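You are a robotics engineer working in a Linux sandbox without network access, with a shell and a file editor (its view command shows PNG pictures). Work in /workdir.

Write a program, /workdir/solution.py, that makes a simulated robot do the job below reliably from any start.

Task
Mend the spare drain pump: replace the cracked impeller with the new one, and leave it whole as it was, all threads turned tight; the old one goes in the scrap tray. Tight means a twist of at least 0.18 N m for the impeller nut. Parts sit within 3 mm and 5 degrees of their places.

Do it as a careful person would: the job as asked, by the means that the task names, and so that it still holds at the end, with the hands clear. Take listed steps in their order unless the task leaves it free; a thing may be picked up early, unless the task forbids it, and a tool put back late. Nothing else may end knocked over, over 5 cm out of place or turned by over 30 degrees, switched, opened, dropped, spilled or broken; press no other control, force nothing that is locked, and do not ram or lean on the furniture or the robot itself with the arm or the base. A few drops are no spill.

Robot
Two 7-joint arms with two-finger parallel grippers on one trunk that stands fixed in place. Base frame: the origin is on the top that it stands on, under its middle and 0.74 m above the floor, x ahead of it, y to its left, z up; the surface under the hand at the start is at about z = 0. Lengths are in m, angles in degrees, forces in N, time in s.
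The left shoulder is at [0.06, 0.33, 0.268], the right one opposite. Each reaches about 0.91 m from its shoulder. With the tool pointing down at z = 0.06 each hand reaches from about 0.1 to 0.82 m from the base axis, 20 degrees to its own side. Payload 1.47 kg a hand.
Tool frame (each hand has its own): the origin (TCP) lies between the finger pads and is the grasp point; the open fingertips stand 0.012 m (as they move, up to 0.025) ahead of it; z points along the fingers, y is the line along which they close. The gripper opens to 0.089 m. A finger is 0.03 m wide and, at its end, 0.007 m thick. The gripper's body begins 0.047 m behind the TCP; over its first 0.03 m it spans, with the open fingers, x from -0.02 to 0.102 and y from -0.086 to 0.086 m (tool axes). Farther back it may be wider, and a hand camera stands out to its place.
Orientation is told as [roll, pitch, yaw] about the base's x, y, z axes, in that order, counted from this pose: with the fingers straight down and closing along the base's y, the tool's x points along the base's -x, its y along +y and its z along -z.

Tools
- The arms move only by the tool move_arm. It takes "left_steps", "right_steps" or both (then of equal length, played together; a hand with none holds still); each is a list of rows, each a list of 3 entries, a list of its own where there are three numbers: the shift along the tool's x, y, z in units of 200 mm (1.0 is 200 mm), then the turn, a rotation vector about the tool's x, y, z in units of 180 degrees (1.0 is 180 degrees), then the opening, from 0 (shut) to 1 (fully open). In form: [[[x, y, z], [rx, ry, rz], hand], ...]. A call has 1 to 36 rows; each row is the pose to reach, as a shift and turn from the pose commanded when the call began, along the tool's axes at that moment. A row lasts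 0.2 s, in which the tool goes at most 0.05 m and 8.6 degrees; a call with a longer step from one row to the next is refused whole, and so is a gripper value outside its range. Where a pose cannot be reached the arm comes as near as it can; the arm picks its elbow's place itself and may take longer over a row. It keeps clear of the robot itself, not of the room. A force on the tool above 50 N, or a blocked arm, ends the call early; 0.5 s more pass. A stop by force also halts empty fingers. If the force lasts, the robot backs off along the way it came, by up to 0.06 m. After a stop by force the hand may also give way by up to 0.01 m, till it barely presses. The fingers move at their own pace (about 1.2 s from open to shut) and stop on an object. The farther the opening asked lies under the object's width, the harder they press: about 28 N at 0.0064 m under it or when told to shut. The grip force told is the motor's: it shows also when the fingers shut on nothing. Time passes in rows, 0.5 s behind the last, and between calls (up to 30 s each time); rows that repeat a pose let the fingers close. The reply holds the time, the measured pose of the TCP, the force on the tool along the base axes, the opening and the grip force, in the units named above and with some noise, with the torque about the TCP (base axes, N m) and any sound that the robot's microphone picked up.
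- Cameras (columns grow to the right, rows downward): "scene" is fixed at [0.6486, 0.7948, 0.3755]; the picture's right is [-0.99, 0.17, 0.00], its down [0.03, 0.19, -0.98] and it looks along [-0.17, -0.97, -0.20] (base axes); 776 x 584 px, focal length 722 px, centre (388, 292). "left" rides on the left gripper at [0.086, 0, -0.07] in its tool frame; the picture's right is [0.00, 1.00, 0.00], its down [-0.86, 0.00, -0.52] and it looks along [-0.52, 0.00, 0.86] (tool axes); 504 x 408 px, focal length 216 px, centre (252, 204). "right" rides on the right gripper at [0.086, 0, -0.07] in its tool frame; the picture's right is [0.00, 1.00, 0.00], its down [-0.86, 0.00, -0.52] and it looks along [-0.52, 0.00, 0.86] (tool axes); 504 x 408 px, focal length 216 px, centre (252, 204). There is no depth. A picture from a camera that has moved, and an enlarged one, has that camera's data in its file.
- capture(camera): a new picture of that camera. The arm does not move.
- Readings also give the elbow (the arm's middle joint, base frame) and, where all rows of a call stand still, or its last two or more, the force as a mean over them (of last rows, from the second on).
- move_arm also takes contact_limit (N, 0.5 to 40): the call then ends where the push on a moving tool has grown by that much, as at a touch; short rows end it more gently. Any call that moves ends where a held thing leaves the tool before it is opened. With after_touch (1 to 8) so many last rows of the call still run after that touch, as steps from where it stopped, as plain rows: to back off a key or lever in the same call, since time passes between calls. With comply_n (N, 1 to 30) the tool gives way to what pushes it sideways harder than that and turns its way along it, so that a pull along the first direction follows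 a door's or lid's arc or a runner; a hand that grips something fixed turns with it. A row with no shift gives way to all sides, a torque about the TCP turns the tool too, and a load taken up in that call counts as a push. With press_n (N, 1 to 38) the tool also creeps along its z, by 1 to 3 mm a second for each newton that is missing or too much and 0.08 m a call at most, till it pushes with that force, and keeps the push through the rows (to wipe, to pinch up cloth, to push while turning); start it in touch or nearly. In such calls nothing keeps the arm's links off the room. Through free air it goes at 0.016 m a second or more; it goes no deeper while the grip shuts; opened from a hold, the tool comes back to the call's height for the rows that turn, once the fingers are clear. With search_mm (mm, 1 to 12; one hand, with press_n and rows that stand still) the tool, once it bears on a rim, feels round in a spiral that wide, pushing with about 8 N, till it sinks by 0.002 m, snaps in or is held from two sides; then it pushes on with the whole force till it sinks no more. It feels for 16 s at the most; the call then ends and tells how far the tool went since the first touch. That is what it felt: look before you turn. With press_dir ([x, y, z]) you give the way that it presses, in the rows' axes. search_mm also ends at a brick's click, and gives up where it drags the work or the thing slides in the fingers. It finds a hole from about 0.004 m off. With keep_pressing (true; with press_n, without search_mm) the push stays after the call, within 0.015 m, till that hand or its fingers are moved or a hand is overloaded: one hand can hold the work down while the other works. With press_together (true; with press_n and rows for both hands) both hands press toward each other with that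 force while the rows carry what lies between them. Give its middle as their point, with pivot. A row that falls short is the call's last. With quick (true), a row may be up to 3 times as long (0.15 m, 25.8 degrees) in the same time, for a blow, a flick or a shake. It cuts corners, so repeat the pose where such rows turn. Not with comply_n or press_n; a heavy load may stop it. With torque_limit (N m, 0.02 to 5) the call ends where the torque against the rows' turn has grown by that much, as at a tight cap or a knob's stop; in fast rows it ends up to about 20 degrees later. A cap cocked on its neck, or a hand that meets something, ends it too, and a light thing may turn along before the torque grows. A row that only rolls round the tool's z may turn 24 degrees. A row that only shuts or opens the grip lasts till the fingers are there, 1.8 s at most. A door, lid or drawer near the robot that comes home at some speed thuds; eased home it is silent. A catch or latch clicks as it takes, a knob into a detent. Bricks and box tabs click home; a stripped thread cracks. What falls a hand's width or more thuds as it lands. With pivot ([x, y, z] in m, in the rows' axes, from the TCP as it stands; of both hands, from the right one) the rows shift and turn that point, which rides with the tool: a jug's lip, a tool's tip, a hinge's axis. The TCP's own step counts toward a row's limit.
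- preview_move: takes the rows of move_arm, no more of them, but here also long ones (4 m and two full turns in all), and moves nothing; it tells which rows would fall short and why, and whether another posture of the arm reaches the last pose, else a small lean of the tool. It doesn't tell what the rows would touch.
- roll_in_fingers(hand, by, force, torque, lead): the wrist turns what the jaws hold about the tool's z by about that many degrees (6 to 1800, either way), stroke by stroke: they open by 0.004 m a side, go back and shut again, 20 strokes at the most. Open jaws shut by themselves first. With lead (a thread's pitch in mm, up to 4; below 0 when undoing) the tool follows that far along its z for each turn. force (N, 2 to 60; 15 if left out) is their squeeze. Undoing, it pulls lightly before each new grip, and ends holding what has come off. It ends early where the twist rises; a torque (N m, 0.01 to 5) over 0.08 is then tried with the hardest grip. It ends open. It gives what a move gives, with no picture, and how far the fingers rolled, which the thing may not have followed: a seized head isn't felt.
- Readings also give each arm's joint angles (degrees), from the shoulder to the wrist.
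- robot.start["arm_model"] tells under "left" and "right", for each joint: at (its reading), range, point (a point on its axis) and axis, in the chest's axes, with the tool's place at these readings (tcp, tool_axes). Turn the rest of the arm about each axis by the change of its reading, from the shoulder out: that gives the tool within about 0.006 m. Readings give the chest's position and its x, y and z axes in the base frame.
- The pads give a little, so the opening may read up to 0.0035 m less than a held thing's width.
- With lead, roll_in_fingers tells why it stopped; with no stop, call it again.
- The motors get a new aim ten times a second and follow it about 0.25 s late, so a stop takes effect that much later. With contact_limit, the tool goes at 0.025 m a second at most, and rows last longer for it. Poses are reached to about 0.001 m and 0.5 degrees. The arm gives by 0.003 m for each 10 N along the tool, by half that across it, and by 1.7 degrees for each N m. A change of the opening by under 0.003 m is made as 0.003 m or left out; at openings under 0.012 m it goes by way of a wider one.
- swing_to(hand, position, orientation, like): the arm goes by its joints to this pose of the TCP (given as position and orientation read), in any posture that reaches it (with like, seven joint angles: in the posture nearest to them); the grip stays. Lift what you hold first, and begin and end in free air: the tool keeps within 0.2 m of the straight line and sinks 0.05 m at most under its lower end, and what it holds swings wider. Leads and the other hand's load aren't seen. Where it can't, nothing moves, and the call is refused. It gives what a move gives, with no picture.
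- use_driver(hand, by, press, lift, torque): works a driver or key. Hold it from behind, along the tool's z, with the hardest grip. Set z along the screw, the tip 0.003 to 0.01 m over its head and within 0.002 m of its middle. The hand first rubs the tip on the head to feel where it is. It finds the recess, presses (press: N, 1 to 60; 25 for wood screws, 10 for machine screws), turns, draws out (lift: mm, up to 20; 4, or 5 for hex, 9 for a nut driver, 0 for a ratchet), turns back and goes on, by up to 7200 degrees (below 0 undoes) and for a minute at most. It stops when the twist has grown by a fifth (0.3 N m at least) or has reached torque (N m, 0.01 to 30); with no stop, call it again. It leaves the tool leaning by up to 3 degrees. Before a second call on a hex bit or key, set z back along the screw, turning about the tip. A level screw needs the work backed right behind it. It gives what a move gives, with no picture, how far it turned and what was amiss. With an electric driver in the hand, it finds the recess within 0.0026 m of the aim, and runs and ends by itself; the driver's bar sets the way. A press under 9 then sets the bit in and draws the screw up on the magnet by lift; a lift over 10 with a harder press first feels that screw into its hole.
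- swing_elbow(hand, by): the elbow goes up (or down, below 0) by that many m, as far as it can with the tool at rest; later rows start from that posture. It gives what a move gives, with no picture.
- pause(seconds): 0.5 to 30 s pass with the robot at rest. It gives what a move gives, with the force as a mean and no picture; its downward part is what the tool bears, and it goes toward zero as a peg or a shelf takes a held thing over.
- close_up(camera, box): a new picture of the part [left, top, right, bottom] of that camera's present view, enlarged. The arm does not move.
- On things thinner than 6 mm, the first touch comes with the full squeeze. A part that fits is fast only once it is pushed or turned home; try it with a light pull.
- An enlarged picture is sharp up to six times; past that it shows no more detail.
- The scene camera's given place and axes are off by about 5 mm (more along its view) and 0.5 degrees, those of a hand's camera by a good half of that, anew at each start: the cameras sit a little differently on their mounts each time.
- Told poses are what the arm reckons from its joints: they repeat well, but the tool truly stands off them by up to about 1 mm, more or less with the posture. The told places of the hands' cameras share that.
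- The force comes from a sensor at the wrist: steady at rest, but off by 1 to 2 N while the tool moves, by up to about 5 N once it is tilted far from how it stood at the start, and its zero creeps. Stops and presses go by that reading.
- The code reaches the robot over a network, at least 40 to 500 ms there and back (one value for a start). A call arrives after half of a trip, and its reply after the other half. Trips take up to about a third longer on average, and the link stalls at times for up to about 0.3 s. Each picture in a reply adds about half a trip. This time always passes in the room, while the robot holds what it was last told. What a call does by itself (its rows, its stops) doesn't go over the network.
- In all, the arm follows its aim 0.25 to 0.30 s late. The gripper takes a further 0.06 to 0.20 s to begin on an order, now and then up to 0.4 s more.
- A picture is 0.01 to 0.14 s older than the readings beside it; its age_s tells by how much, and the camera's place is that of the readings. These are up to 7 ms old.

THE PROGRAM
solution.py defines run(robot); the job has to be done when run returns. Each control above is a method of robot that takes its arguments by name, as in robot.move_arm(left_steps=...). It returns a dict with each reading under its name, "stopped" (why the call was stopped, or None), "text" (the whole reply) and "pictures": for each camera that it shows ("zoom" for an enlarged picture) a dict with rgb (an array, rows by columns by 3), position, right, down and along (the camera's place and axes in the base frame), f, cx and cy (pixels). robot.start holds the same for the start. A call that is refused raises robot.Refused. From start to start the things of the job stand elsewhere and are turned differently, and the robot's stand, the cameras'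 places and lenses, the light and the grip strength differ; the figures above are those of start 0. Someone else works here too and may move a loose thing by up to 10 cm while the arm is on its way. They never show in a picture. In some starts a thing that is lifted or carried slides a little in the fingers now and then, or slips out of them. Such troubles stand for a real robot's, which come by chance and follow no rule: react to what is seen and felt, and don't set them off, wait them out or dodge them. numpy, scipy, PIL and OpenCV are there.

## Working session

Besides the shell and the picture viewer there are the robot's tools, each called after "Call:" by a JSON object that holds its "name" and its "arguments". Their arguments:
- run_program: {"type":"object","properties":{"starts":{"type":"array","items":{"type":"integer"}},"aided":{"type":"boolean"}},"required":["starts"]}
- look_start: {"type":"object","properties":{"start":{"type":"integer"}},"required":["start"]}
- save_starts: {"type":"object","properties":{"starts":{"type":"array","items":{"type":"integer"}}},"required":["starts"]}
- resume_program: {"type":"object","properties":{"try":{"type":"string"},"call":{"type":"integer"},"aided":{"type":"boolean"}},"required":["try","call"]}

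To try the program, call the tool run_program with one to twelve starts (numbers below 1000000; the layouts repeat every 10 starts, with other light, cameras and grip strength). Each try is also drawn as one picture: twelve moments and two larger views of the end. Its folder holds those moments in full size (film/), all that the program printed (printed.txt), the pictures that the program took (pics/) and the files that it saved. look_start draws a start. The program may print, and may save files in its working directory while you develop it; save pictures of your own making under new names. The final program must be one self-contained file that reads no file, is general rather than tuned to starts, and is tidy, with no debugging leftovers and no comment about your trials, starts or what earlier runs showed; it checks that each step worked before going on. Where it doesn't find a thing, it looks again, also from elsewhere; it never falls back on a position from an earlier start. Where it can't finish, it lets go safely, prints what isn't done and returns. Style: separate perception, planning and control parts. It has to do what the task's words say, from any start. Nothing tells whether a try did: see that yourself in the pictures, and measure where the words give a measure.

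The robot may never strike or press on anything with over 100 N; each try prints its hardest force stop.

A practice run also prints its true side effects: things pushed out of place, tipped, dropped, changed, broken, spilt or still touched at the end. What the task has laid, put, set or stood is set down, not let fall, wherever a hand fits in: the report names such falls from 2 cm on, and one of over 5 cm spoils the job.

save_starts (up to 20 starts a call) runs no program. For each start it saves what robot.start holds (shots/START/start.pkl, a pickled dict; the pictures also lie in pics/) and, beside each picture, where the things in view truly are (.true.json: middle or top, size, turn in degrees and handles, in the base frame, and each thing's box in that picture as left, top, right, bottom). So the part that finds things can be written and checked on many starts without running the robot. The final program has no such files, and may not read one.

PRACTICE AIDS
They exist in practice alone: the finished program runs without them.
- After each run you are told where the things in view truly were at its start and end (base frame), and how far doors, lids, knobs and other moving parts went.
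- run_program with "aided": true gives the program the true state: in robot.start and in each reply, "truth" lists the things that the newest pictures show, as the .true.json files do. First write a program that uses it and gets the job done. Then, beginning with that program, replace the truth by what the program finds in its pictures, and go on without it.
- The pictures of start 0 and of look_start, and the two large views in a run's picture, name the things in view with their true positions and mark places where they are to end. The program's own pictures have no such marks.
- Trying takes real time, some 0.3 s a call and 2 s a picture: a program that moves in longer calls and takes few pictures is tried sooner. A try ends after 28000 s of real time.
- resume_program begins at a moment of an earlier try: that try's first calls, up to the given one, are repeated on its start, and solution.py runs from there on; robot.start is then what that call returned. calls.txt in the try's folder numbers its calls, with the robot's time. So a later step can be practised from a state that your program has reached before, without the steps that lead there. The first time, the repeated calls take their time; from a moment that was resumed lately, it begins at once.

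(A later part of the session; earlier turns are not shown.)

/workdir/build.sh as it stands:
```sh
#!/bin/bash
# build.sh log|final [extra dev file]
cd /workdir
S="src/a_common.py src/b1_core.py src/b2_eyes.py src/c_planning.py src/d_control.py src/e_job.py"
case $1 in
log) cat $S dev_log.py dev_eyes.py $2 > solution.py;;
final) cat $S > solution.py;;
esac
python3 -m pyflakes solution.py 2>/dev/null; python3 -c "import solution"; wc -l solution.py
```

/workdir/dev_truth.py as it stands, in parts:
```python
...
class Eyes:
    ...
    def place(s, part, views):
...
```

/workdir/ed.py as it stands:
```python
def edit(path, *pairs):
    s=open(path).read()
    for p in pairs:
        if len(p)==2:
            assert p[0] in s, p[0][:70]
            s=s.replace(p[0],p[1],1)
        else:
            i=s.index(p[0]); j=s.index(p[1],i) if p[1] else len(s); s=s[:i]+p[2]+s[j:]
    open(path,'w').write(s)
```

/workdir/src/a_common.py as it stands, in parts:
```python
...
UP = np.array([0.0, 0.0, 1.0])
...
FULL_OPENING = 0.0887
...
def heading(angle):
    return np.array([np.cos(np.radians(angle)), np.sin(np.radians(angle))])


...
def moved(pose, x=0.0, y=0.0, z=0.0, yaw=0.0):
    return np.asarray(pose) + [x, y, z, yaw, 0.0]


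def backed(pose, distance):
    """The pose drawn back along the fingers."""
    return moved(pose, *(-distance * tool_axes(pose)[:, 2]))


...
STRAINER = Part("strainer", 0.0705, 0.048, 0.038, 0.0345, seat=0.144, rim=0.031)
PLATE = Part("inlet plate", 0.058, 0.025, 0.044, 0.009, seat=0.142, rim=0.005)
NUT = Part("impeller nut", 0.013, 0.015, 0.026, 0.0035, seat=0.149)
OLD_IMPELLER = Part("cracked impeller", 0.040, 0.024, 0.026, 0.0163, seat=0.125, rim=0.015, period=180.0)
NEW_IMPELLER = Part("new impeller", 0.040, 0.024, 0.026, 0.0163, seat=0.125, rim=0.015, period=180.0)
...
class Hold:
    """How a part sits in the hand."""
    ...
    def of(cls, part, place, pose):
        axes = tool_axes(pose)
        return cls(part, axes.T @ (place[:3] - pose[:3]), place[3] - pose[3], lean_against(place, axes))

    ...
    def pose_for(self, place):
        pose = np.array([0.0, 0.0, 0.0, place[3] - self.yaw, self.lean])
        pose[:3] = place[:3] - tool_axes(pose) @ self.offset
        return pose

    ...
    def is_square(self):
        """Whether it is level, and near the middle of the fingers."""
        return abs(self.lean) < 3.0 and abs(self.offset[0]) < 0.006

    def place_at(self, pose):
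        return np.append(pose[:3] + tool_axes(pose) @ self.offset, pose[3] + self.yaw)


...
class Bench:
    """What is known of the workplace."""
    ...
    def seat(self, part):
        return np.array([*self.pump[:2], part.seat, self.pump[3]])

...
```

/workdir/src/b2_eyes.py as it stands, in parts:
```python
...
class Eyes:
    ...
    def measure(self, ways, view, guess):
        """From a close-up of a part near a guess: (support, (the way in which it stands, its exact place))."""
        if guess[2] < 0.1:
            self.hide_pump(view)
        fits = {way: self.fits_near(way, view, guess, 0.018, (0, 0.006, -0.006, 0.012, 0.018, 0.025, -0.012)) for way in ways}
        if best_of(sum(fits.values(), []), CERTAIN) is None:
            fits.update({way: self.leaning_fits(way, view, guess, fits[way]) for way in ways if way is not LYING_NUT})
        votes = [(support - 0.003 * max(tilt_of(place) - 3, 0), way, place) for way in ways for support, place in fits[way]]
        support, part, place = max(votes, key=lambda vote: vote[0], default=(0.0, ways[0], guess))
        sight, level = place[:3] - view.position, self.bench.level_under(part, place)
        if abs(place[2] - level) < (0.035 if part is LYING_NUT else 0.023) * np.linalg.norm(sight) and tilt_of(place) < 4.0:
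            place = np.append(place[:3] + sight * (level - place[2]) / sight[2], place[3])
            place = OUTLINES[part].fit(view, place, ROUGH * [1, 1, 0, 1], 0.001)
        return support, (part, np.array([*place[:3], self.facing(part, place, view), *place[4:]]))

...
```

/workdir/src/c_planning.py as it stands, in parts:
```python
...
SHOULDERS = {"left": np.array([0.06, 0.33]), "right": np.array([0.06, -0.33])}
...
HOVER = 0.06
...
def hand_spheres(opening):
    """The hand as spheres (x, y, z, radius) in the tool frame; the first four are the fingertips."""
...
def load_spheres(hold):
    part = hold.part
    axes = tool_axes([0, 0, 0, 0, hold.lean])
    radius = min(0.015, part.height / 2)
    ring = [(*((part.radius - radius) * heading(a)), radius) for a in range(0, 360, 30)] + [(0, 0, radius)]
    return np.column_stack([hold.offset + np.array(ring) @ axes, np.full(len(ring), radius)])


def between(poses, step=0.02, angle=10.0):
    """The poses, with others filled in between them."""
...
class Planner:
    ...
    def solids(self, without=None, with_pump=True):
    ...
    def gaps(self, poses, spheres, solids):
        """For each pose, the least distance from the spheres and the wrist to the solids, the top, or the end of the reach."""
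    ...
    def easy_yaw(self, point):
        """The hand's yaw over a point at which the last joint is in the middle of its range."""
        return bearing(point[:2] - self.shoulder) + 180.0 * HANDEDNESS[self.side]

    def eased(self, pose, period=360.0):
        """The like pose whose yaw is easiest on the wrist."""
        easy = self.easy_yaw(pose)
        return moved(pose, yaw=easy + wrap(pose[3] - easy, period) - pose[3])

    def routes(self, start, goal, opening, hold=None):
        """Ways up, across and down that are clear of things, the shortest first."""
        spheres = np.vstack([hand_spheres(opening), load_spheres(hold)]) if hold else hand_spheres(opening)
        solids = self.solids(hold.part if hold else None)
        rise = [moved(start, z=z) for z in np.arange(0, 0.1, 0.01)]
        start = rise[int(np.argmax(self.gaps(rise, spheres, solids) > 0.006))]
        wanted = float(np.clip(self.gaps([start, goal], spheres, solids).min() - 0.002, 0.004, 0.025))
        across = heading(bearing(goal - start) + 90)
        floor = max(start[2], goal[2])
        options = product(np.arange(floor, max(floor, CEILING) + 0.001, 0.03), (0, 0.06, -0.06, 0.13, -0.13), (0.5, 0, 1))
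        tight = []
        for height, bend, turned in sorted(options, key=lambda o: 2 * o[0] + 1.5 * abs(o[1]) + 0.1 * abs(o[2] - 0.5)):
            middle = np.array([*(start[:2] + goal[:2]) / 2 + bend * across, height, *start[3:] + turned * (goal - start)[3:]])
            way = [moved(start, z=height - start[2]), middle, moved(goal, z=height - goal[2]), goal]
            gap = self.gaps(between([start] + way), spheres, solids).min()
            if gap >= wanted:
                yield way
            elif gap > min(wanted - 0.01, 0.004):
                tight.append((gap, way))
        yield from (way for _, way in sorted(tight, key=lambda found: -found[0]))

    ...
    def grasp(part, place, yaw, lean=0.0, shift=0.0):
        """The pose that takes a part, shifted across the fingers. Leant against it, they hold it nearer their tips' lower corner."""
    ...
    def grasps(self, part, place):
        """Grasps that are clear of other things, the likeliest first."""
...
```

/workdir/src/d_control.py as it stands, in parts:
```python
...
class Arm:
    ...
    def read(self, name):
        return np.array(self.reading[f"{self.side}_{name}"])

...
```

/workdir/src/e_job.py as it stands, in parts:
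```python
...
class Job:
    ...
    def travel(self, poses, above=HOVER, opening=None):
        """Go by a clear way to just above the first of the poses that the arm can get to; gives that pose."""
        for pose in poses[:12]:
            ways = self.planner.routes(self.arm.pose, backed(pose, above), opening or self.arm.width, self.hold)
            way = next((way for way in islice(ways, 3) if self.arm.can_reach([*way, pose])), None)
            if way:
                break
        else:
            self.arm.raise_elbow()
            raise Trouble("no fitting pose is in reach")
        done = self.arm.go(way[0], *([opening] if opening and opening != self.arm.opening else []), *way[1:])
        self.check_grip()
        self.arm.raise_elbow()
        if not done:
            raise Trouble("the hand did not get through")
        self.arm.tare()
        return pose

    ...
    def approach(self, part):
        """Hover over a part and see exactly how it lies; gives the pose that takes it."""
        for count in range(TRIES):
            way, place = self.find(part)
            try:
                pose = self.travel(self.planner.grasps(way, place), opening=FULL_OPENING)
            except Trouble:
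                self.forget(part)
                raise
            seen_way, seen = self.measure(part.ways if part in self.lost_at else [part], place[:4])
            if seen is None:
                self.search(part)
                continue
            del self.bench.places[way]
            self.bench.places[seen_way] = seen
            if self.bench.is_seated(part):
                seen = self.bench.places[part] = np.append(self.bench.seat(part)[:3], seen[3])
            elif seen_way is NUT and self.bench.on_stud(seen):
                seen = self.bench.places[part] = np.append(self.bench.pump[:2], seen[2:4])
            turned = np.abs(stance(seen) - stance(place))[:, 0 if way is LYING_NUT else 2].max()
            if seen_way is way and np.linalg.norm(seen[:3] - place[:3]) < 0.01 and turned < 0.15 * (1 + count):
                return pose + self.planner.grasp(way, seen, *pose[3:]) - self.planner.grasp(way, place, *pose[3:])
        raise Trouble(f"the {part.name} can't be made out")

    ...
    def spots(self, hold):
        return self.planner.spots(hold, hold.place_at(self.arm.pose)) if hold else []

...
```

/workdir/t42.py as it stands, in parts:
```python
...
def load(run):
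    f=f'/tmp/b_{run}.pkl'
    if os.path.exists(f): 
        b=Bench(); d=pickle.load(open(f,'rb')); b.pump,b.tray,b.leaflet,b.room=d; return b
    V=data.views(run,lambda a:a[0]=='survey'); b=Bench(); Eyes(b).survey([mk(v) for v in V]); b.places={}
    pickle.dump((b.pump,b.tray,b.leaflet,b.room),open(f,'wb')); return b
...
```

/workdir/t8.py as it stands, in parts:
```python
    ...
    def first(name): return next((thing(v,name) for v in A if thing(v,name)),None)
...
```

```bash
cd /workdir && cat t43.py; echo ----; cat t44.py; echo ---; head -30 kin.py; grep -n "^144" runs/036_start85/log.txt | cut -c200-; sed -n 92,102p runs/036_start85/log.txt | cut -c1-180; grep -n "park_helper\|swing<park" runs/036_start85/log.txt | cut -c1-200
```

```text
from t42 import *
import time
for k in range(int(sys.argv[1]),81,2):
    run=f'034_start{k}'; b=load(run)
    imp=np.array([float(x) for x in open(f'runs/{run}/log.txt').read().split('bench True')[1].split('\n')[0].split('[')[-1].strip(' ]').split()])
    side=min(SHOULDERS,key=lambda s:np.linalg.norm(SHOULDERS[s]-b.pump[:2])); P=Planner(b,side); b.places={NEW_IMPELLER:imp}
    out=[]
    for part in (STRAINER,PLATE,NUT):
        seat=b.seat(part); h=Hold.of(part,seat,P.grasp(part,seat,P.easy_yaw(seat))); t=time.time(); S=P.spots(h,seat); t=time.time()-t
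        b.places[part]=h.place_at(S[0]); out.append((b.places[part][:2].round(2).tolist(),len(S),round(t,1)))
    print(k,out,[round(P.grasps(p,b.places[p])[0][4]) for p in (STRAINER,PLATE,NUT)])
    b.places[OLD_IMPELLER]=b.tray+[0,0,.004,0]; del b.places[NEW_IMPELLER]; res=[]
    for d in [np.zeros(2)]+[r*heading(a) for r in (.05,.09) for a in range(0,360,45)]:
        p=imp+[*d,0,0]
        if min((s[:,:3]@(p[:3]+UP*.01)-s[:,3]).max() for s in P.solids())<0.042: continue
        G=P.grasps(NEW_IMPELLER,p)
        if not G: res.append(f'NONE{p[:2].round(2)}'); continue
        if abs(G[0][4])<1: res.append('0'); continue
        h=Hold.of(NEW_IMPELLER,p,G[0]); S=P.spots(h,p)
        if not S: res.append(f'{G[0][4]:.0f}>NOSPOT'); continue
        q=h.place_at(S[0]); G2=P.grasps(NEW_IMPELLER,q)
        res.append(f'{G[0][4]:.0f}>{G2[0][4]:.0f}@{q[0]:.2f},{q[1]:.2f}')
    print('   ',*res,flush=True)
----
from t42 import *
import time
for k in range(int(sys.argv[1]),81,2):
    run=f'034_start{k}'; b=load(run)
    imp=np.array([float(x) for x in open(f'runs/{run}/log.txt').read().split('bench True')[1].split('\n')[0].split('[')[-1].strip(' ]').split()])
    side=min(SHOULDERS,key=lambda s:np.linalg.norm(SHOULDERS[s]-b.pump[:2])); P=Planner(b,side); b.places={NEW_IMPELLER:imp}
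    for part in (STRAINER,PLATE,NUT):
        seat=b.seat(part); h=Hold.of(part,seat,P.grasp(part,seat,P.easy_yaw(seat))); b.places[part]=h.place_at(P.spots(h,seat)[0])
    b.places[OLD_IMPELLER]=b.tray+[0,0,.004,0]; del b.places[NEW_IMPELLER]
    for part in (NUT,PLATE,STRAINER):
      home=b.places.pop(part); res=[]
      for d in [r*heading(a) for r in (.06,.1) for a in range(0,360,45)]:
        p=home+[*d,0,0]
        if min((s[:,:3]@(p[:3]+UP*.01)-s[:,3]).max() for s in P.solids())<part.radius+.002: continue
        if b.room[np.linalg.norm(b.room[:,:2]-p[:2],axis=1).argmin(),2]<0.01: continue
        G=P.grasps(part,p)
        if not G: res.append(f'NONE{p[:2].round(2)}'); continue
        h=Hold.of(part,p,G[0])
        if h.is_square(): res.append('0'); continue
        S=P.spots(h,p)
        if not S: res.append(f'{G[0][4]:.0f}>NOSPOT'); continue
        q=h.place_at(S[0]); G2=P.grasps(part,q)
        res.append(f'{G[0][4]:.0f}>{G2[0][4]:.0f}{"" if Hold.of(part,q,G2[0]).is_square() else "BAD"}')
      print(k,part.name,*res,flush=True)
---
import numpy as np, util
from scipy.spatial.transform import Rotation as Rot
from scipy.optimize import least_squares
d=util.start(3); FD=np.diag([-1.,1,-1])
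def fk(h,q):
    m=d['arm_model'][h]; P=np.array(m['point'])+d['chest position'];A=np.array(m['axis']);at=np.array(m['at'])
    R=np.eye(3);t=np.zeros(3);pts=[]
    for i in range(7):
        pts.append(R@P[i]+t)
        r=Rot.from_rotvec(A[i]/np.linalg.norm(A[i])*np.radians(q[i]-at[i])).as_matrix()
        t=R@(P[i]-r@P[i])+t; R=R@r
    return R@(np.array(m['tcp'])+d['chest position'])+t, R@np.array(m['tool_axes']).T, np.array(pts)
if __name__=='__main__':
  for tgt in [(0.40,-0.58,0.40),(0.35,-0.62,0.40),(0.42,-0.55,0.42),(0.3,-0.68,0.4)]:
    for j1 in (85,100):
        def res(x):
            p,R,_=fk('right',[j1,*x,-100]); return np.r_[p-tgt,R[:2,2]*0.3]
        r=least_squares(res,[-40,-60,105,-30,100])
        q=[j1,*r.x,-100]; p,R,pts=fk('right',q)
        print(tgt,np.round(q),round(r.cost,6),'elbow',pts[3],Rot.from_matrix(R@FD).as_euler('xyz',degrees=True))
s far as the arm can: row 2 (row 2: the arm would meet the other arm; short by 0.032 m and 0.0 degrees)
=== scrap_impeller call 112 t 204.2
114 208.5 l travel<approach<pick 15 p 0.1302 0.0805 0.2253 o 0.1 -0.2 105.4 F -0.1 0.1 -0.3 Tz 0.0 w 0.0884 g 0.0 q 55 -46 16 153 12 72 -12 ez 0.51 | 
      measure cracked impeller [  0.13     0.0801   0.125  119.882 ] 0.7 true None
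116 210.5 l grip<pick<scrap_impeller 3 p 0.1308 0.0803 0.1902 o 0.0 0.1 105.8 F -0.4 0.5 -0.1 Tz 0.0 w 0.0484 g 0.0 q 55 -44 17 158 13 65 -12 ez 0.51 | 
117 212.3 l grip<pick<scrap_impeller 6 contact=5 p 0.1301 0.0806 0.1656 o 0.0 0.0 105.8 F -0.1 -0.1 -0.1 Tz 0.0 w 0.0484 g 0.0 q 56 -42 18 162 14 60 -12 ez 0.52 | 
118 213.9 l grip<pick<scrap_impeller 1 p 0.1302 0.0805 0.1658 o 0.0 0.1 105.8 F 0.2 0.0 0.1 Tz 0.01 w 0.0268 g 28.0 q 56 -42 18 162 14 60 -12 ez 0.52 | 
119 215.5 l lift<pick<scrap_impeller 5 p 0.13 0.0807 0.1825 o 0.0 0.1 105.8 F -0.2 0.3 -0.8 Tz 0.0 w 0.0268 g 27.8 q 56 -44 18 159 14 64 -12 ez 0.51 | 
120 216.3 l lift<pick<scrap_impeller 1 p 0.1301 0.0808 0.2062 o 0.0 0.1 105.8 F -0.2 0.3 -0.3 Tz 0.0 w 0.0268 g 28.0 q 55 -45 17 156 13 68 -12 ez 0.51 | 
      hold [0.0002 0.     0.0405] 14.5 0.0 change [ 0.0002  0.     -0.0004] 0.3 [np.float64(0.56)] true None
123 219.0 l travel<scrap_impeller<_attempt 9 p 0.1901 -0.1501 0.1632 o -0.2 -0.1 135.1 F -0.4 0.3 -0.5 Tz 0.0 w 0.0268 g 28.0 q 45 11 32 116 -7 55 35 ez 0.55 | 
      tray [  0.1894  -0.1495   0.     167.9069] [np.float64(0.63)]
9: 15 27.5 r swing<park_helper<survey 0 p 0.4201 -0.5506 0.4201 o 0.0 0.0 -64.7 F 0.2 -0.2 0.2 Tz -0.02 w 0.0888 g 0.0 q 84 -60 -52 89 -54 123 -102 ez 0.44 | 
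```

```bash
cd /workdir && cat t42.py | head -14; cat > t48.py <<'E'
from t42 import *
b=Bench(np.array([0.1301,0.0807,0,179.87]),np.array([0.1894,-0.1495,0,167.9]),np.array([0.424,-0.007,0,186.]))
b.places={STRAINER:np.array([.331,.315,0,0]),PLATE:np.array([.514,.314,0,0]),NUT:np.array([.255,0,0,0]),OLD_IMPELLER:np.array([.186,-.149,.004,0])}
P=Planner(b,'left')
p=np.array([-0.0021,-0.1636,0,50.1]); b.places[NEW_IMPELLER]=p
print(np.array(P.grasps(NEW_IMPELLER,p)[:6]))
p=np.array([0,-.1695,0,61.3]); print(np.array(P.grasps(NEW_IMPELLER,p)[:6]))
del b.places[NEW_IMPELLER]
for yaw in (63,43,23):
  g=P.grasp(NEW_IMPELLER,p,yaw); h=Hold.of(NEW_IMPELLER,p,g); s=moved(g,z=.04)
  sp=np.vstack([hand_spheres(.026),load_spheres(h)]); so=P.solids()
  print(yaw,P.gaps([moved(s,z=z) for z in np.arange(0,.3,.02)],sp,so).round(3))
  print(yaw,P.gaps([moved(s,z=z) for z in np.arange(0,.3,.02)],hand_spheres(.048),so).round(3))
  goal=moved(P.eased(h.pose_for(b.seat(NEW_IMPELLER)+[0,0,.067,0]),180)); print(goal,len(list(P.routes(s,goal,.026,h))))
E
python3 t48.py
```

```text
from pv import *
import pickle,sys
exec(open('src/c_planning.py').read())
def load(run):
    f=f'/tmp/b_{run}.pkl'
    if os.path.exists(f): 
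        b=Bench(); d=pickle.load(open(f,'rb')); b.pump,b.tray,b.leaflet,b.room=d; return b
    V=data.views(run,lambda a:a[0]=='survey'); b=Bench(); Eyes(b).survey([mk(v) for v in V]); b.places={}
    pickle.dump((b.pump,b.tray,b.leaflet,b.room),open(f,'wb')); return b
if __name__=='__main__':
    b=load('034_start75'); P=Planner(b,'left')
    b.places={STRAINER:np.array([.33,.315,0,0]),PLATE:np.array([.51,.33,0,0]),NUT:np.array([.285,0,0,0]),OLD_IMPELLER:np.array([.191,-.15,.004,0])}
    h=Hold(NEW_IMPELLER,np.array([.0094,0,.0412]),121,-12)
    for p in P.spots(h,np.array([-.043,-.234,0.04,0])): print(p)
[[ -0.0021  -0.1636   0.0409  62.8293   0.    ]
 [ -0.0021  -0.1636   0.0409  42.8293   0.    ]
 [ -0.0021  -0.1636   0.0409  22.8293   0.    ]
 [ -0.0021  -0.1636   0.0409 142.8293   0.    ]
 [ -0.0021  -0.1636   0.0409   2.8293   0.    ]
 [ -0.0021  -0.1636   0.0409 162.8293   0.    ]]
[[  0.      -0.1695   0.0409  43.1504   0.    ]
 [  0.      -0.1695   0.0409  23.1504   0.    ]
 [  0.      -0.1695   0.0409 143.1504   0.    ]
 [  0.      -0.1695   0.0409   3.1504   0.    ]
 [  0.      -0.1695   0.0409 163.1504   0.    ]
 [  0.      -0.1695   0.0409 -16.8496   0.    ]]
63 [0.014 0.002 0.002 0.002 0.002 0.002 0.002 0.002 0.002 0.002 0.002 0.009 0.018 0.018 0.018]
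63 [0.014 0.002 0.002 0.002 0.002 0.002 0.002 0.002 0.002 0.002 0.002 0.009 0.018 0.018 0.018]
[  0.1301   0.0807   0.2329 181.57     0.    ] 0
43 [0.014 0.014 0.018 0.018 0.018 0.018 0.018 0.018 0.018 0.018 0.018 0.018 0.018 0.018 0.018]
43 [0.014 0.014 0.018 0.018 0.018 0.018 0.018 0.018 0.018 0.018 0.018 0.018 0.018 0.018 0.018]
[  0.1301   0.0807   0.2329 161.57     0.    ] 36
23 [0.014 0.014 0.018 0.018 0.018 0.018 0.018 0.018 0.018 0.018 0.018 0.018 0.018 0.018 0.018]
23 [0.014 0.014 0.018 0.018 0.018 0.018 0.018 0.018 0.018 0.018 0.018 0.018 0.018 0.018 0.018]
[  0.1301   0.0807   0.2329 141.57     0.    ] 36
```

```bash
cd /workdir && python3 - <<'E'
from ed import edit
edit('src/c_planning.py',
('    def routes(self','        wanted = float','''    def routes(self, start, goal, opening, hold=None):
        """A few clear ways to a goal: the shortest, then such as first step aside to where there is more room overhead."""
        spheres = np.vstack([hand_spheres(opening), load_spheres(hold)]) if hold else hand_spheres(opening)
        gaps = partial(self.gaps, spheres=spheres, solids=self.solids(hold.part if hold else None))
        rise = [moved(start, z=z) for z in np.arange(0, 0.1, 0.01)]
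        start = rise[int(np.argmax(gaps(rise) > 0.006))]
        yield from islice(self.arches(start, goal, gaps), 3)
        least = min(gaps([start])[0] - 0.002, 0.008)
        asides = [moved(start, *length * heading(angle), yaw=yaw) for length, angle, yaw in product((0.04, 0.1), range(0, 360, 45), (0, 30, -30))]
        asides = [aside for aside in asides if gaps(between([start, aside], 0.01)).min() > least]
        for aside in sorted(asides, key=lambda pose: -gaps(between([pose, moved(pose, z=0.25)])).min())[:3]:
            yield from ([start, aside, *way] for way in islice(self.arches(aside, goal, gaps), 1))

    @staticmethod
    def arches(start, goal, gaps):
        """Ways up, across and down that are clear of things, the shortest first."""
'''),
('np.clip(self.gaps([start, goal], spheres, solids).min()','np.clip(gaps([start, goal]).min()'),
('gap = self.gaps(between([start] + way), spheres, solids).min()','gap = gaps(between([start] + way)).min()'))
edit('src/e_job.py',
('for way in islice(ways, 3) if','for way in ways if'),
('np.linalg.norm(seen[:3] - place[:3]) < 0.01 and turned < 0.15 * (1 + count)','max(np.linalg.norm(seen[:3] - place[:3]) / 0.003, turned / 0.15) < 1 + count'))
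E
python3 t48.py | tail -9 | grep -v '^[0-9]'
cat > t49.py <<'E'
# whole-sequence planner Monte Carlo: is there a grasp, and a way on with the load?
from t42 import *
import time,collections
rng=np.random.default_rng(int(sys.argv[1])); C=collections.Counter()
def carry(P,b,part,p,at,tag):
    b.places[part]=p; G=P.grasps(part,p)
    if not G: print(tag,'NOGRASP',p[:2].round(3)); C['nograsp']+=1; return
    g=next((g for g in G[:12] if next(P.routes(at,backed(g,HOVER),FULL_OPENING),None)),None)
    if g is None: print(tag,'NOWAYTO',p[:2].round(3)); C['nowayto']+=1; return
    q=p+[*rng.normal(0,.0015,2),0,0]; g=g+P.grasp(part,q,*g[3:])-P.grasp(part,p,*g[3:])
    h=Hold.of(part,q,g); del b.places[part]; s=backed(moved(g,z=.016),.024)
    if h.is_square():
        goals=[backed(P.eased(h.pose_for(b.seat(part)+[0,0,.042,0]),part.period if part is not NUT else 10),.025)]
    else: goals=[backed(x,HOVER) for x in P.spots(h,q)]
    w=next((w for goal in goals for w in P.routes(s,goal,part.width,h)),None)
    if w is None: print(tag,'NOWAYON',p[:2].round(3),g[3:].round(),len(goals)); C['nowayon']+=1
    else: C['aside' if len(w)>4 else 'ok']+=1
for k in range(int(sys.argv[1]),91,2):
    run=f'036_start{k}'; b=load(run)
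    imp=np.array([float(x) for x in open(f'runs/{run}/log.txt').read().split('bench True')[1].split('\n')[0].split('[')[-1].strip(' ]').split()])
    side=min(SHOULDERS,key=lambda s:np.linalg.norm(SHOULDERS[s]-b.pump[:2])); P=Planner(b,side); b.places={NEW_IMPELLER:imp}
    for part in (STRAINER,PLATE,NUT):
        seat=b.seat(part); h=Hold.of(part,seat,P.grasp(part,seat,P.easy_yaw(seat))); b.places[part]=h.place_at(P.spots(h,seat)[0])
    b.places[OLD_IMPELLER]=b.tray+[0,0,.004,0]
    at=np.array([*b.tray[:2],.105,P.easy_yaw(b.tray),0])
    for part in (NEW_IMPELLER,NUT,PLATE,STRAINER):
      home=b.places.pop(part)
      for n in range(30 if part is NEW_IMPELLER else 10):
        p=home+[*(rng.uniform(0,.1) if n>5 else rng.uniform(0,.008))*heading(rng.uniform(0,360)),0,rng.uniform(0,360)]
        if min((s[:,:3]@(p[:3]+UP*.01)-s[:,3]).max() for s in P.solids())<part.radius+.002: continue
        carry(P,b,part,p,at,f'{k} {part.name}'); b.places.pop(part,None)
      b.places[part]=b.seat(part); at=np.array([*b.pump[:2],.25,P.easy_yaw(b.pump),0])
    print(k,dict(C),flush=True)
E
(timeout 560 python3 t49.py 81 > o0.txt 2>&1 &  timeout 560 python3 t49.py 82 > o1.txt 2>&1; wait); cat o0.txt o1.txt | grep -v Warn | cut -c1-150
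```

```text
[  0.1301   0.0807   0.2329 181.57     0.    ] 2
[  0.1301   0.0807   0.2329 161.57     0.    ] 6
[  0.1301   0.0807   0.2329 141.57     0.    ] 6
81 {'ok': 57}
83 {'ok': 92}
85 {'ok': 148}
87 {'ok': 197}
89 {'ok': 249}
82 {'ok': 54}
84 {'ok': 110}
86 {'ok': 162}
88 {'ok': 210}
90 {'ok': 264}
```

```bash
cd /workdir && ./build.sh log && grep -n "fit_nut" -A22 runs/036_start81/log.txt | grep -B6 -A12 Trouble | cut -c1-170
```

```text
1983 solution.py
143-      measure impeller nut [  0.2996   0.0604   0.     206.3554] 0.92 true None
144-170 299.9 l grip<pick<take 3 p 0.2993 0.0612 0.0514 o 0.1 -0.2 131.6 F 0.3 -0.6 -0.2 Tz 0.0 w 0.048 g 0.1 q 59 0 -10 151 0 29 0 ez 0.56 | 
145-171 301.8 l grip<pick<take 6 contact=5 p 0.2995 0.0605 0.0277 o 0.1 -0.2 131.7 F 0.2 -0.5 0.2 Tz 0.01 w 0.048 g 0.1 q 58 5 -10 152 2 24 -2 ez 0.56 | 
146-172 303.3 l grip<pick<take 1 p 0.2996 0.0604 0.0276 o 0.1 0.0 131.7 F 0.5 -0.3 0.1 Tz 0.0 w 0.0253 g 27.6 q 58 4 -10 152 2 24 -2 ez 0.56 | 
147-173 305.0 l lift<pick<take 5 p 0.2995 0.0605 0.0443 o 0.1 0.0 131.7 F 0.7 -0.2 0.0 Tz 0.0 w 0.0 g 10.3 q 58 1 -10 152 1 27 0 ez 0.56 | stopped in row 5 (left hand): t
148-174 307.5 l check_grip<lift<pick 2 p 0.299 0.0608 0.0845 o 0.0 0.1 131.6 F 0.3 -0.9 -0.3 Tz 0.01 w 0.0889 g 0.2 q 58 -6 -10 150 -2 35 1 ez 0.57 | 
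149-Trouble: the impeller nut slipped from the fingers.
150-      suspects impeller nut [0.3   0.06  0.003 0.   ] [0.312 0.048 0.003 0.   ] [0.224 0.016 0.003 0.   ] true None
151-      measure impeller nut [  0.2998   0.0599   0.     206.3545] 0.93 true None
152-178 313.6 l travel<approach<pick 3 p 0.3002 0.0602 0.0884 o 0.1 0.0 131.7 F 0.2 -0.3 -0.1 Tz 0.0 w 0.0889 g 0.2 q 58 -6 -10 150 -2 36 1 ez 0.57 | 
153-      measure impeller nut [  0.2998   0.06     0.     206.3532] 0.91 true None
154-180 319.2 l grip<pick<take 3 p 0.2996 0.0596 0.052 o -0.1 0.1 131.7 F 0.2 0.0 -0.3 Tz 0.0 w 0.0484 g 0.1 q 58 0 -9 151 0 29 0 ez 0.56 | 
155-181 321.1 l grip<pick<take 6 contact=5 p 0.2993 0.0601 0.028 o 0.0 0.2 131.7 F 0.4 -0.5 0.2 Tz 0.0 w 0.0484 g 0.1 q 57 4 -9 152 2 24 -1 ez 0.56 | 
156-182 322.8 l grip<pick<take 1 p 0.2996 0.06 0.0279 o 0.0 0.2 131.7 F 0.3 -0.2 -0.1 Tz 0.01 w 0.0253 g 26.9 q 57 4 -9 152 2 24 -1 ez 0.56 | 
157-183 324.3 l lift<pick<take 4 p 0.3003 0.0601 0.044 o 0.0 -0.1 131.5 F 0.6 -0.2 -0.3 Tz 0.0 w 0.0253 g 27.8 q 57 1 -9 151 0 27 0 ez 0.56 | 
158-184 325.1 l lift<pick<take 1 p 0.2999 0.0604 0.0682 o 0.0 -0.1 131.6 F 0.4 0.2 -0.5 Tz 0.0 w 0.0253 g 27.8 q 57 -3 -9 151 -1 32 1 ez 0.56 | 
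159-      hold [0.0008 0.     0.0267] 74.8 0.0 change [ 0.0008 -0.     -0.0014] -0.0 [np.float64(0.9)] true None
160-187 329.8 l travel<bring<start_nut 18 p 0.1294 0.0799 0.2187 o -0.2 0.2 -134.4 F 0.6 0.0 -0.1 Tz 0.01 w 0.0253 g 27.8 q 48 -47 22 154 17 72 104 ez 0.5 | 
161-188 330.9 l raise_elbow<travel<bring 0 p 0.1294 0.0798 0.2187 o -0.2 0.1 -134.5 F 0.4 -0.4 -0.2 Tz 0.0 w 0.0253 g 28.0 q 55 -45 16 154 12 70 108 ez 0.51 |  left hand 
```

Call:
{"name": "run_program", "arguments": {"starts": [85,91,92,93,94,95,96,97,98,99,100,105]}}

```text
start 85: the program ran to its end; ended at 465 s after 261 calls; force stops 0; side effects: none; picture: runs/037_start85/film.png
truly, at the start (base frame, m): new impeller middle [0.0, -0.17, 0.012], turned 152.0 degrees; pump strainer middle [0.13, 0.08, 0.168], turned -90.0 degrees; scrap tray inside top [0.191, -0.151, 0.004], turned -102.0 degrees; drain pump leaflet middle [0.424, -0.006, 0.133], turned -83.0 degrees; scrap tray middle [0.191, -0.151, 0.014], turned -102.0 degrees
truly, at the end (base frame, m): new impeller middle [0.13, 0.08, 0.137], turned -91.0 degrees; impeller nut middle [0.13, 0.08, 0.157], turned 35.0 degrees; pump strainer middle [0.13, 0.08, 0.168], turned -90.0 degrees; cracked impeller middle [0.188, -0.15, 0.016], turned -60.0 degrees; scrap tray inside top [0.191, -0.151, 0.004], turned -102.0 degrees; drain pump leaflet middle [0.424, -0.006, 0.133], turned -83.0 degrees
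fit_impeller 143 Trouble: the fingers missed the new impeller.
withdraw 261 The pump is mended.

start 91: the program ran to its end; ended at 509 s after 245 calls; force stops 0; side effects: none; picture: runs/037_start91/film.png
truly, at the start (base frame, m): new impeller middle [0.05, -0.121, 0.012], turned -70.0 degrees; pump strainer middle [0.13, 0.08, 0.168], turned -90.0 degrees; scrap tray inside top [0.23, -0.119, 0.004], turned -82.0 degrees; drain pump leaflet middle [0.452, -0.12, 0.133], turned -97.0 degrees; scrap tray middle [0.23, -0.119, 0.014], turned -82.0 degrees
truly, at the end (base frame, m): new impeller middle [0.13, 0.08, 0.137], turned -89.0 degrees; impeller nut middle [0.13, 0.08, 0.157], turned 35.0 degrees; pump strainer middle [0.13, 0.08, 0.168], turned -92.0 degrees; cracked impeller middle [0.231, -0.118, 0.016], turned -50.0 degrees; scrap tray inside top [0.23, -0.119, 0.004], turned -82.0 degrees; scrap tray middle [0.23, -0.119, 0.014], turned -82.0 degrees
withdraw 245 The pump is mended.

start 92: the program ran to its end; ended at 509 s after 247 calls; force stops 0; side effects: none; picture: runs/037_start92/film.png
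truly, at the start (base frame, m): new impeller middle [0.001, -0.127, 0.012], turned -135.0 degrees; pump strainer middle [0.13, 0.08, 0.168], turned -90.0 degrees; scrap tray inside top [0.175, -0.158, 0.004], turned -114.0 degrees; drain pump leaflet middle [0.452, -0.016, 0.133], turned -86.0 degrees; scrap tray middle [0.175, -0.158, 0.014], turned -114.0 degrees
truly, at the end (base frame, m): new impeller middle [0.13, 0.08, 0.137], turned 94.0 degrees; impeller nut middle [0.13, 0.08, 0.157], turned 33.0 degrees; pump strainer middle [0.13, 0.08, 0.168], turned -93.0 degrees; cracked impeller middle [0.175, -0.158, 0.016], turned -61.0 degrees; scrap tray inside top [0.175, -0.158, 0.004], turned -114.0 degrees
withdraw 247 The pump is mended.

start 93: the program ran to its end; ended at 505 s after 283 calls; force stops 0; side effects: none; picture: runs/037_start93/film.png
truly, at the start (base frame, m): new impeller middle [0.046, -0.228, 0.012], turned 91.0 degrees; pump strainer middle [0.13, 0.08, 0.168], turned -90.0 degrees; scrap tray inside top [0.201, -0.1, 0.004], turned -89.0 degrees; drain pump leaflet middle [0.438, -0.05, 0.133], turned -101.0 degrees; scrap tray middle [0.201, -0.1, 0.014], turned -89.0 degrees
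truly, at the end (base frame, m): inlet plate middle [0.126, 0.081, 0.155], turned -88.0 degrees; pump strainer middle [0.13, 0.08, 0.168], turned -92.0 degrees; cracked impeller middle [0.2, -0.101, 0.016], turned -57.0 degrees; scrap tray inside top [0.201, -0.1, 0.004], turned -89.0 degrees; scrap tray middle [0.201, -0.1, 0.014], turned -89.0 degrees
fit_plate 233 Trouble: the fingers missed the inlet plate.
withdraw 283 The pump is mended.

start 94: the program ran to its end; ended at 447 s after 226 calls; force stops 0; side effects: none; picture: runs/037_start94/film.png
truly, at the start (base frame, m): new impeller middle [0.003, -0.203, 0.012], turned 77.0 degrees; inlet plate middle [0.126, 0.03, 0.155], turned -90.0 degrees; pump strainer middle [0.13, 0.03, 0.168], turned -90.0 degrees; scrap tray inside top [0.205, -0.215, 0.004], turned -105.0 degrees; drain pump leaflet middle [0.433, -0.209, 0.133], turned -85.0 degrees; scrap tray middle [0.205, -0.215, 0.014], turned -105.0 degrees
truly, at the end (base frame, m): new impeller middle [0.13, 0.031, 0.137], turned -91.0 degrees; inlet plate middle [0.126, 0.031, 0.155], turned -89.0 degrees; pump strainer middle [0.13, 0.03, 0.168], turned -91.0 degrees; cracked impeller middle [0.205, -0.215, 0.016], turned -87.0 degrees; scrap tray inside top [0.205, -0.215, 0.004], turned -105.0 degrees
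withdraw 226 The pump is mended.

start 95: the program ran to its end; ended at 429 s after 230 calls; force stops 0; side effects: none; picture: runs/037_start95/film.png
truly, at the start (base frame, m): new impeller middle [0.0, -0.17, 0.012], turned 152.0 degrees; pump strainer middle [0.13, 0.08, 0.168], turned -90.0 degrees; scrap tray inside top [0.192, -0.151, 0.004], turned -102.0 degrees; drain pump leaflet middle [0.424, -0.006, 0.133], turned -83.0 degrees
truly, at the end (base frame, m): new impeller middle [0.13, 0.08, 0.137], turned -90.0 degrees; impeller nut middle [0.13, 0.08, 0.157], turned 34.0 degrees; pump strainer middle [0.13, 0.08, 0.168], turned -89.0 degrees; cracked impeller middle [0.191, -0.15, 0.016], turned -59.0 degrees; scrap tray inside top [0.192, -0.151, 0.004], turned -102.0 degrees; drain pump leaflet middle [0.424, -0.006, 0.133], turned -83.0 degrees
withdraw 230 The pump is mended.

start 96: the program ran to its end; ended at 537 s after 266 calls; force stops 0; side effects: none; picture: runs/037_start96/film.png
truly, at the start (base frame, m): new impeller middle [0.012, -0.179, 0.012], turned 174.0 degrees; inlet plate middle [0.126, 0.08, 0.155], turned -90.0 degrees; pump strainer middle [0.13, 0.08, 0.168], turned -90.0 degrees; scrap tray inside top [0.178, -0.15, 0.004], turned -123.0 degrees; drain pump leaflet middle [0.436, -0.176, 0.133], turned -99.0 degrees
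truly, at the end (base frame, m): new impeller middle [0.13, 0.08, 0.137], turned 94.0 degrees; inlet plate middle [0.127, 0.08, 0.155], turned -90.0 degrees; pump strainer middle [0.13, 0.08, 0.168], turned -91.0 degrees; cracked impeller middle [0.177, -0.149, 0.016], turned -55.0 degrees
fit_impeller 142 Trouble: the fingers missed the new impeller.
withdraw 266 The pump is mended.

start 97: the program ran to its end; ended at 456 s after 236 calls; force stops 0; side effects: none; picture: runs/037_start97/film.png
truly, at the start (base frame, m): new impeller middle [0.071, -0.195, 0.012], turned -12.0 degrees; inlet plate middle [0.126, 0.08, 0.155], turned -90.0 degrees; pump strainer middle [0.13, 0.08, 0.168], turned -90.0 degrees; scrap tray inside top [0.205, -0.183, 0.004], turned -87.0 degrees; drain pump leaflet middle [0.438, -0.146, 0.133], turned -80.0 degrees
truly, at the end (base frame, m): new impeller middle [0.13, 0.08, 0.137], turned -88.0 degrees; inlet plate middle [0.125, 0.079, 0.155], turned -90.0 degrees; pump strainer middle [0.13, 0.08, 0.168], turned -89.0 degrees; cracked impeller middle [0.204, -0.181, 0.016], turned -60.0 degrees; scrap tray inside top [0.205, -0.183, 0.004], turned -87.0 degrees
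withdraw 236 The pump is mended.

start 98: the program ran to its end; ended at 484 s after 258 calls; force stops 1, the hardest at 50 N; side effects: none; picture: runs/037_start98/film.png
truly, at the start (base frame, m): new impeller middle [0.08, -0.2, 0.012], turned -50.0 degrees; inlet plate middle [0.126, 0.03, 0.155], turned -90.0 degrees; pump strainer middle [0.13, 0.03, 0.168], turned -90.0 degrees; scrap tray inside top [0.257, -0.187, 0.004], turned -121.0 degrees; drain pump leaflet middle [0.476, -0.176, 0.133], turned -93.0 degrees
truly, at the end (base frame, m): inlet plate middle [0.127, 0.029, 0.155], turned -90.0 degrees; impeller nut middle [0.13, 0.03, 0.157], turned 35.0 degrees; pump strainer middle [0.13, 0.03, 0.168], turned -88.0 degrees; cracked impeller middle [0.256, -0.188, 0.016], turned -79.0 degrees
plate_off 69 Trouble: the inlet plate slipped from the fingers.
fit_nut 174 Trouble: the fingers missed the impeller nut.
withdraw 258 The pump is mended.

start 99: the program ran to its end; ended at 474 s after 250 calls; force stops 0; side effects: none; picture: runs/037_start99/film.png
truly, at the start (base frame, m): new impeller middle [0.002, -0.141, 0.012], turned 121.0 degrees; pump strainer middle [0.13, 0.08, 0.168], turned -90.0 degrees; scrap tray inside top [0.16, -0.189, 0.004], turned -97.0 degrees; drain pump leaflet middle [0.409, -0.08, 0.133], turned -98.0 degrees; scrap tray middle [0.16, -0.189, 0.014], turned -97.0 degrees
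truly, at the end (base frame, m): new impeller middle [0.13, 0.08, 0.137], turned -90.0 degrees; pump strainer middle [0.13, 0.08, 0.168], turned -92.0 degrees; cracked impeller middle [0.16, -0.189, 0.016], turned 26.0 degrees; scrap tray inside top [0.16, -0.189, 0.004], turned -97.0 degrees; drain pump leaflet middle [0.409, -0.08, 0.133], turned -98.0 degrees
withdraw 250 The pump is mended.

start 100: the program ran to its end; ended at 416 s after 224 calls; force stops 0; side effects: none; picture: runs/037_start100/film.png
truly, at the start (base frame, m): new impeller middle [0.531, 0.046, 0.012], turned -113.0 degrees; inlet plate middle [0.424, -0.13, 0.155], turned 90.0 degrees; pump strainer middle [0.42, -0.13, 0.168], turned 90.0 degrees; scrap tray inside top [0.374, 0.104, 0.004], turned 99.0 degrees; drain pump leaflet middle [0.177, 0.009, 0.133], turned 90.0 degrees; scrap tray middle [0.374, 0.104, 0.014], turned 99.0 degrees
truly, at the end (base frame, m): new impeller middle [0.42, -0.13, 0.137], turned -90.0 degrees; inlet plate middle [0.424, -0.13, 0.155], turned 91.0 degrees; pump strainer middle [0.42, -0.13, 0.168], turned 92.0 degrees; cracked impeller middle [0.374, 0.104, 0.016], turned 115.0 degrees; scrap tray inside top [0.374, 0.104, 0.004], turned 99.0 degrees; drain pump leaflet middle [0.177, 0.009, 0.133], turned 90.0 degrees; small green t-shirt middle [0.374, 0.634, 0.002], its own corners (two of the hem, then the upper outer ends) [[0.624, 0.497, 0.002], [0.583, 0.828, 0.002], [0.229, 0.871, 0.003], [0.291, 0.37, 0.003]], the middle of its top edge [0.173, 0.61, 0.002], 100% lying open
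withdraw 224 The pump is mended.

start 105: the program ran to its end; ended at 501 s after 236 calls; force stops 0; side effects: none; picture: runs/037_start105/film.png
truly, at the start (base frame, m): new impeller middle [0.0, -0.17, 0.012], turned 152.0 degrees; inlet plate middle [0.126, 0.08, 0.155], turned -90.0 degrees; pump strainer middle [0.13, 0.08, 0.168], turned -90.0 degrees; scrap tray inside top [0.192, -0.151, 0.004], turned -102.0 degrees; drain pump leaflet middle [0.424, -0.006, 0.133], turned -83.0 degrees
truly, at the end (base frame, m): new impeller middle [0.13, 0.08, 0.137], turned -87.0 degrees; inlet plate middle [0.126, 0.08, 0.155], turned -90.0 degrees; impeller nut middle [0.13, 0.08, 0.157], turned 34.0 degrees; pump strainer middle [0.13, 0.08, 0.168], turned -89.0 degrees; cracked impeller middle [0.192, -0.15, 0.016], turned -54.0 degrees; scrap tray inside top [0.192, -0.151, 0.004], turned -102.0 degrees; drain pump leaflet middle [0.424, -0.006, 0.133], turned -83.0 degrees
withdraw 236 The pump is mended.
```

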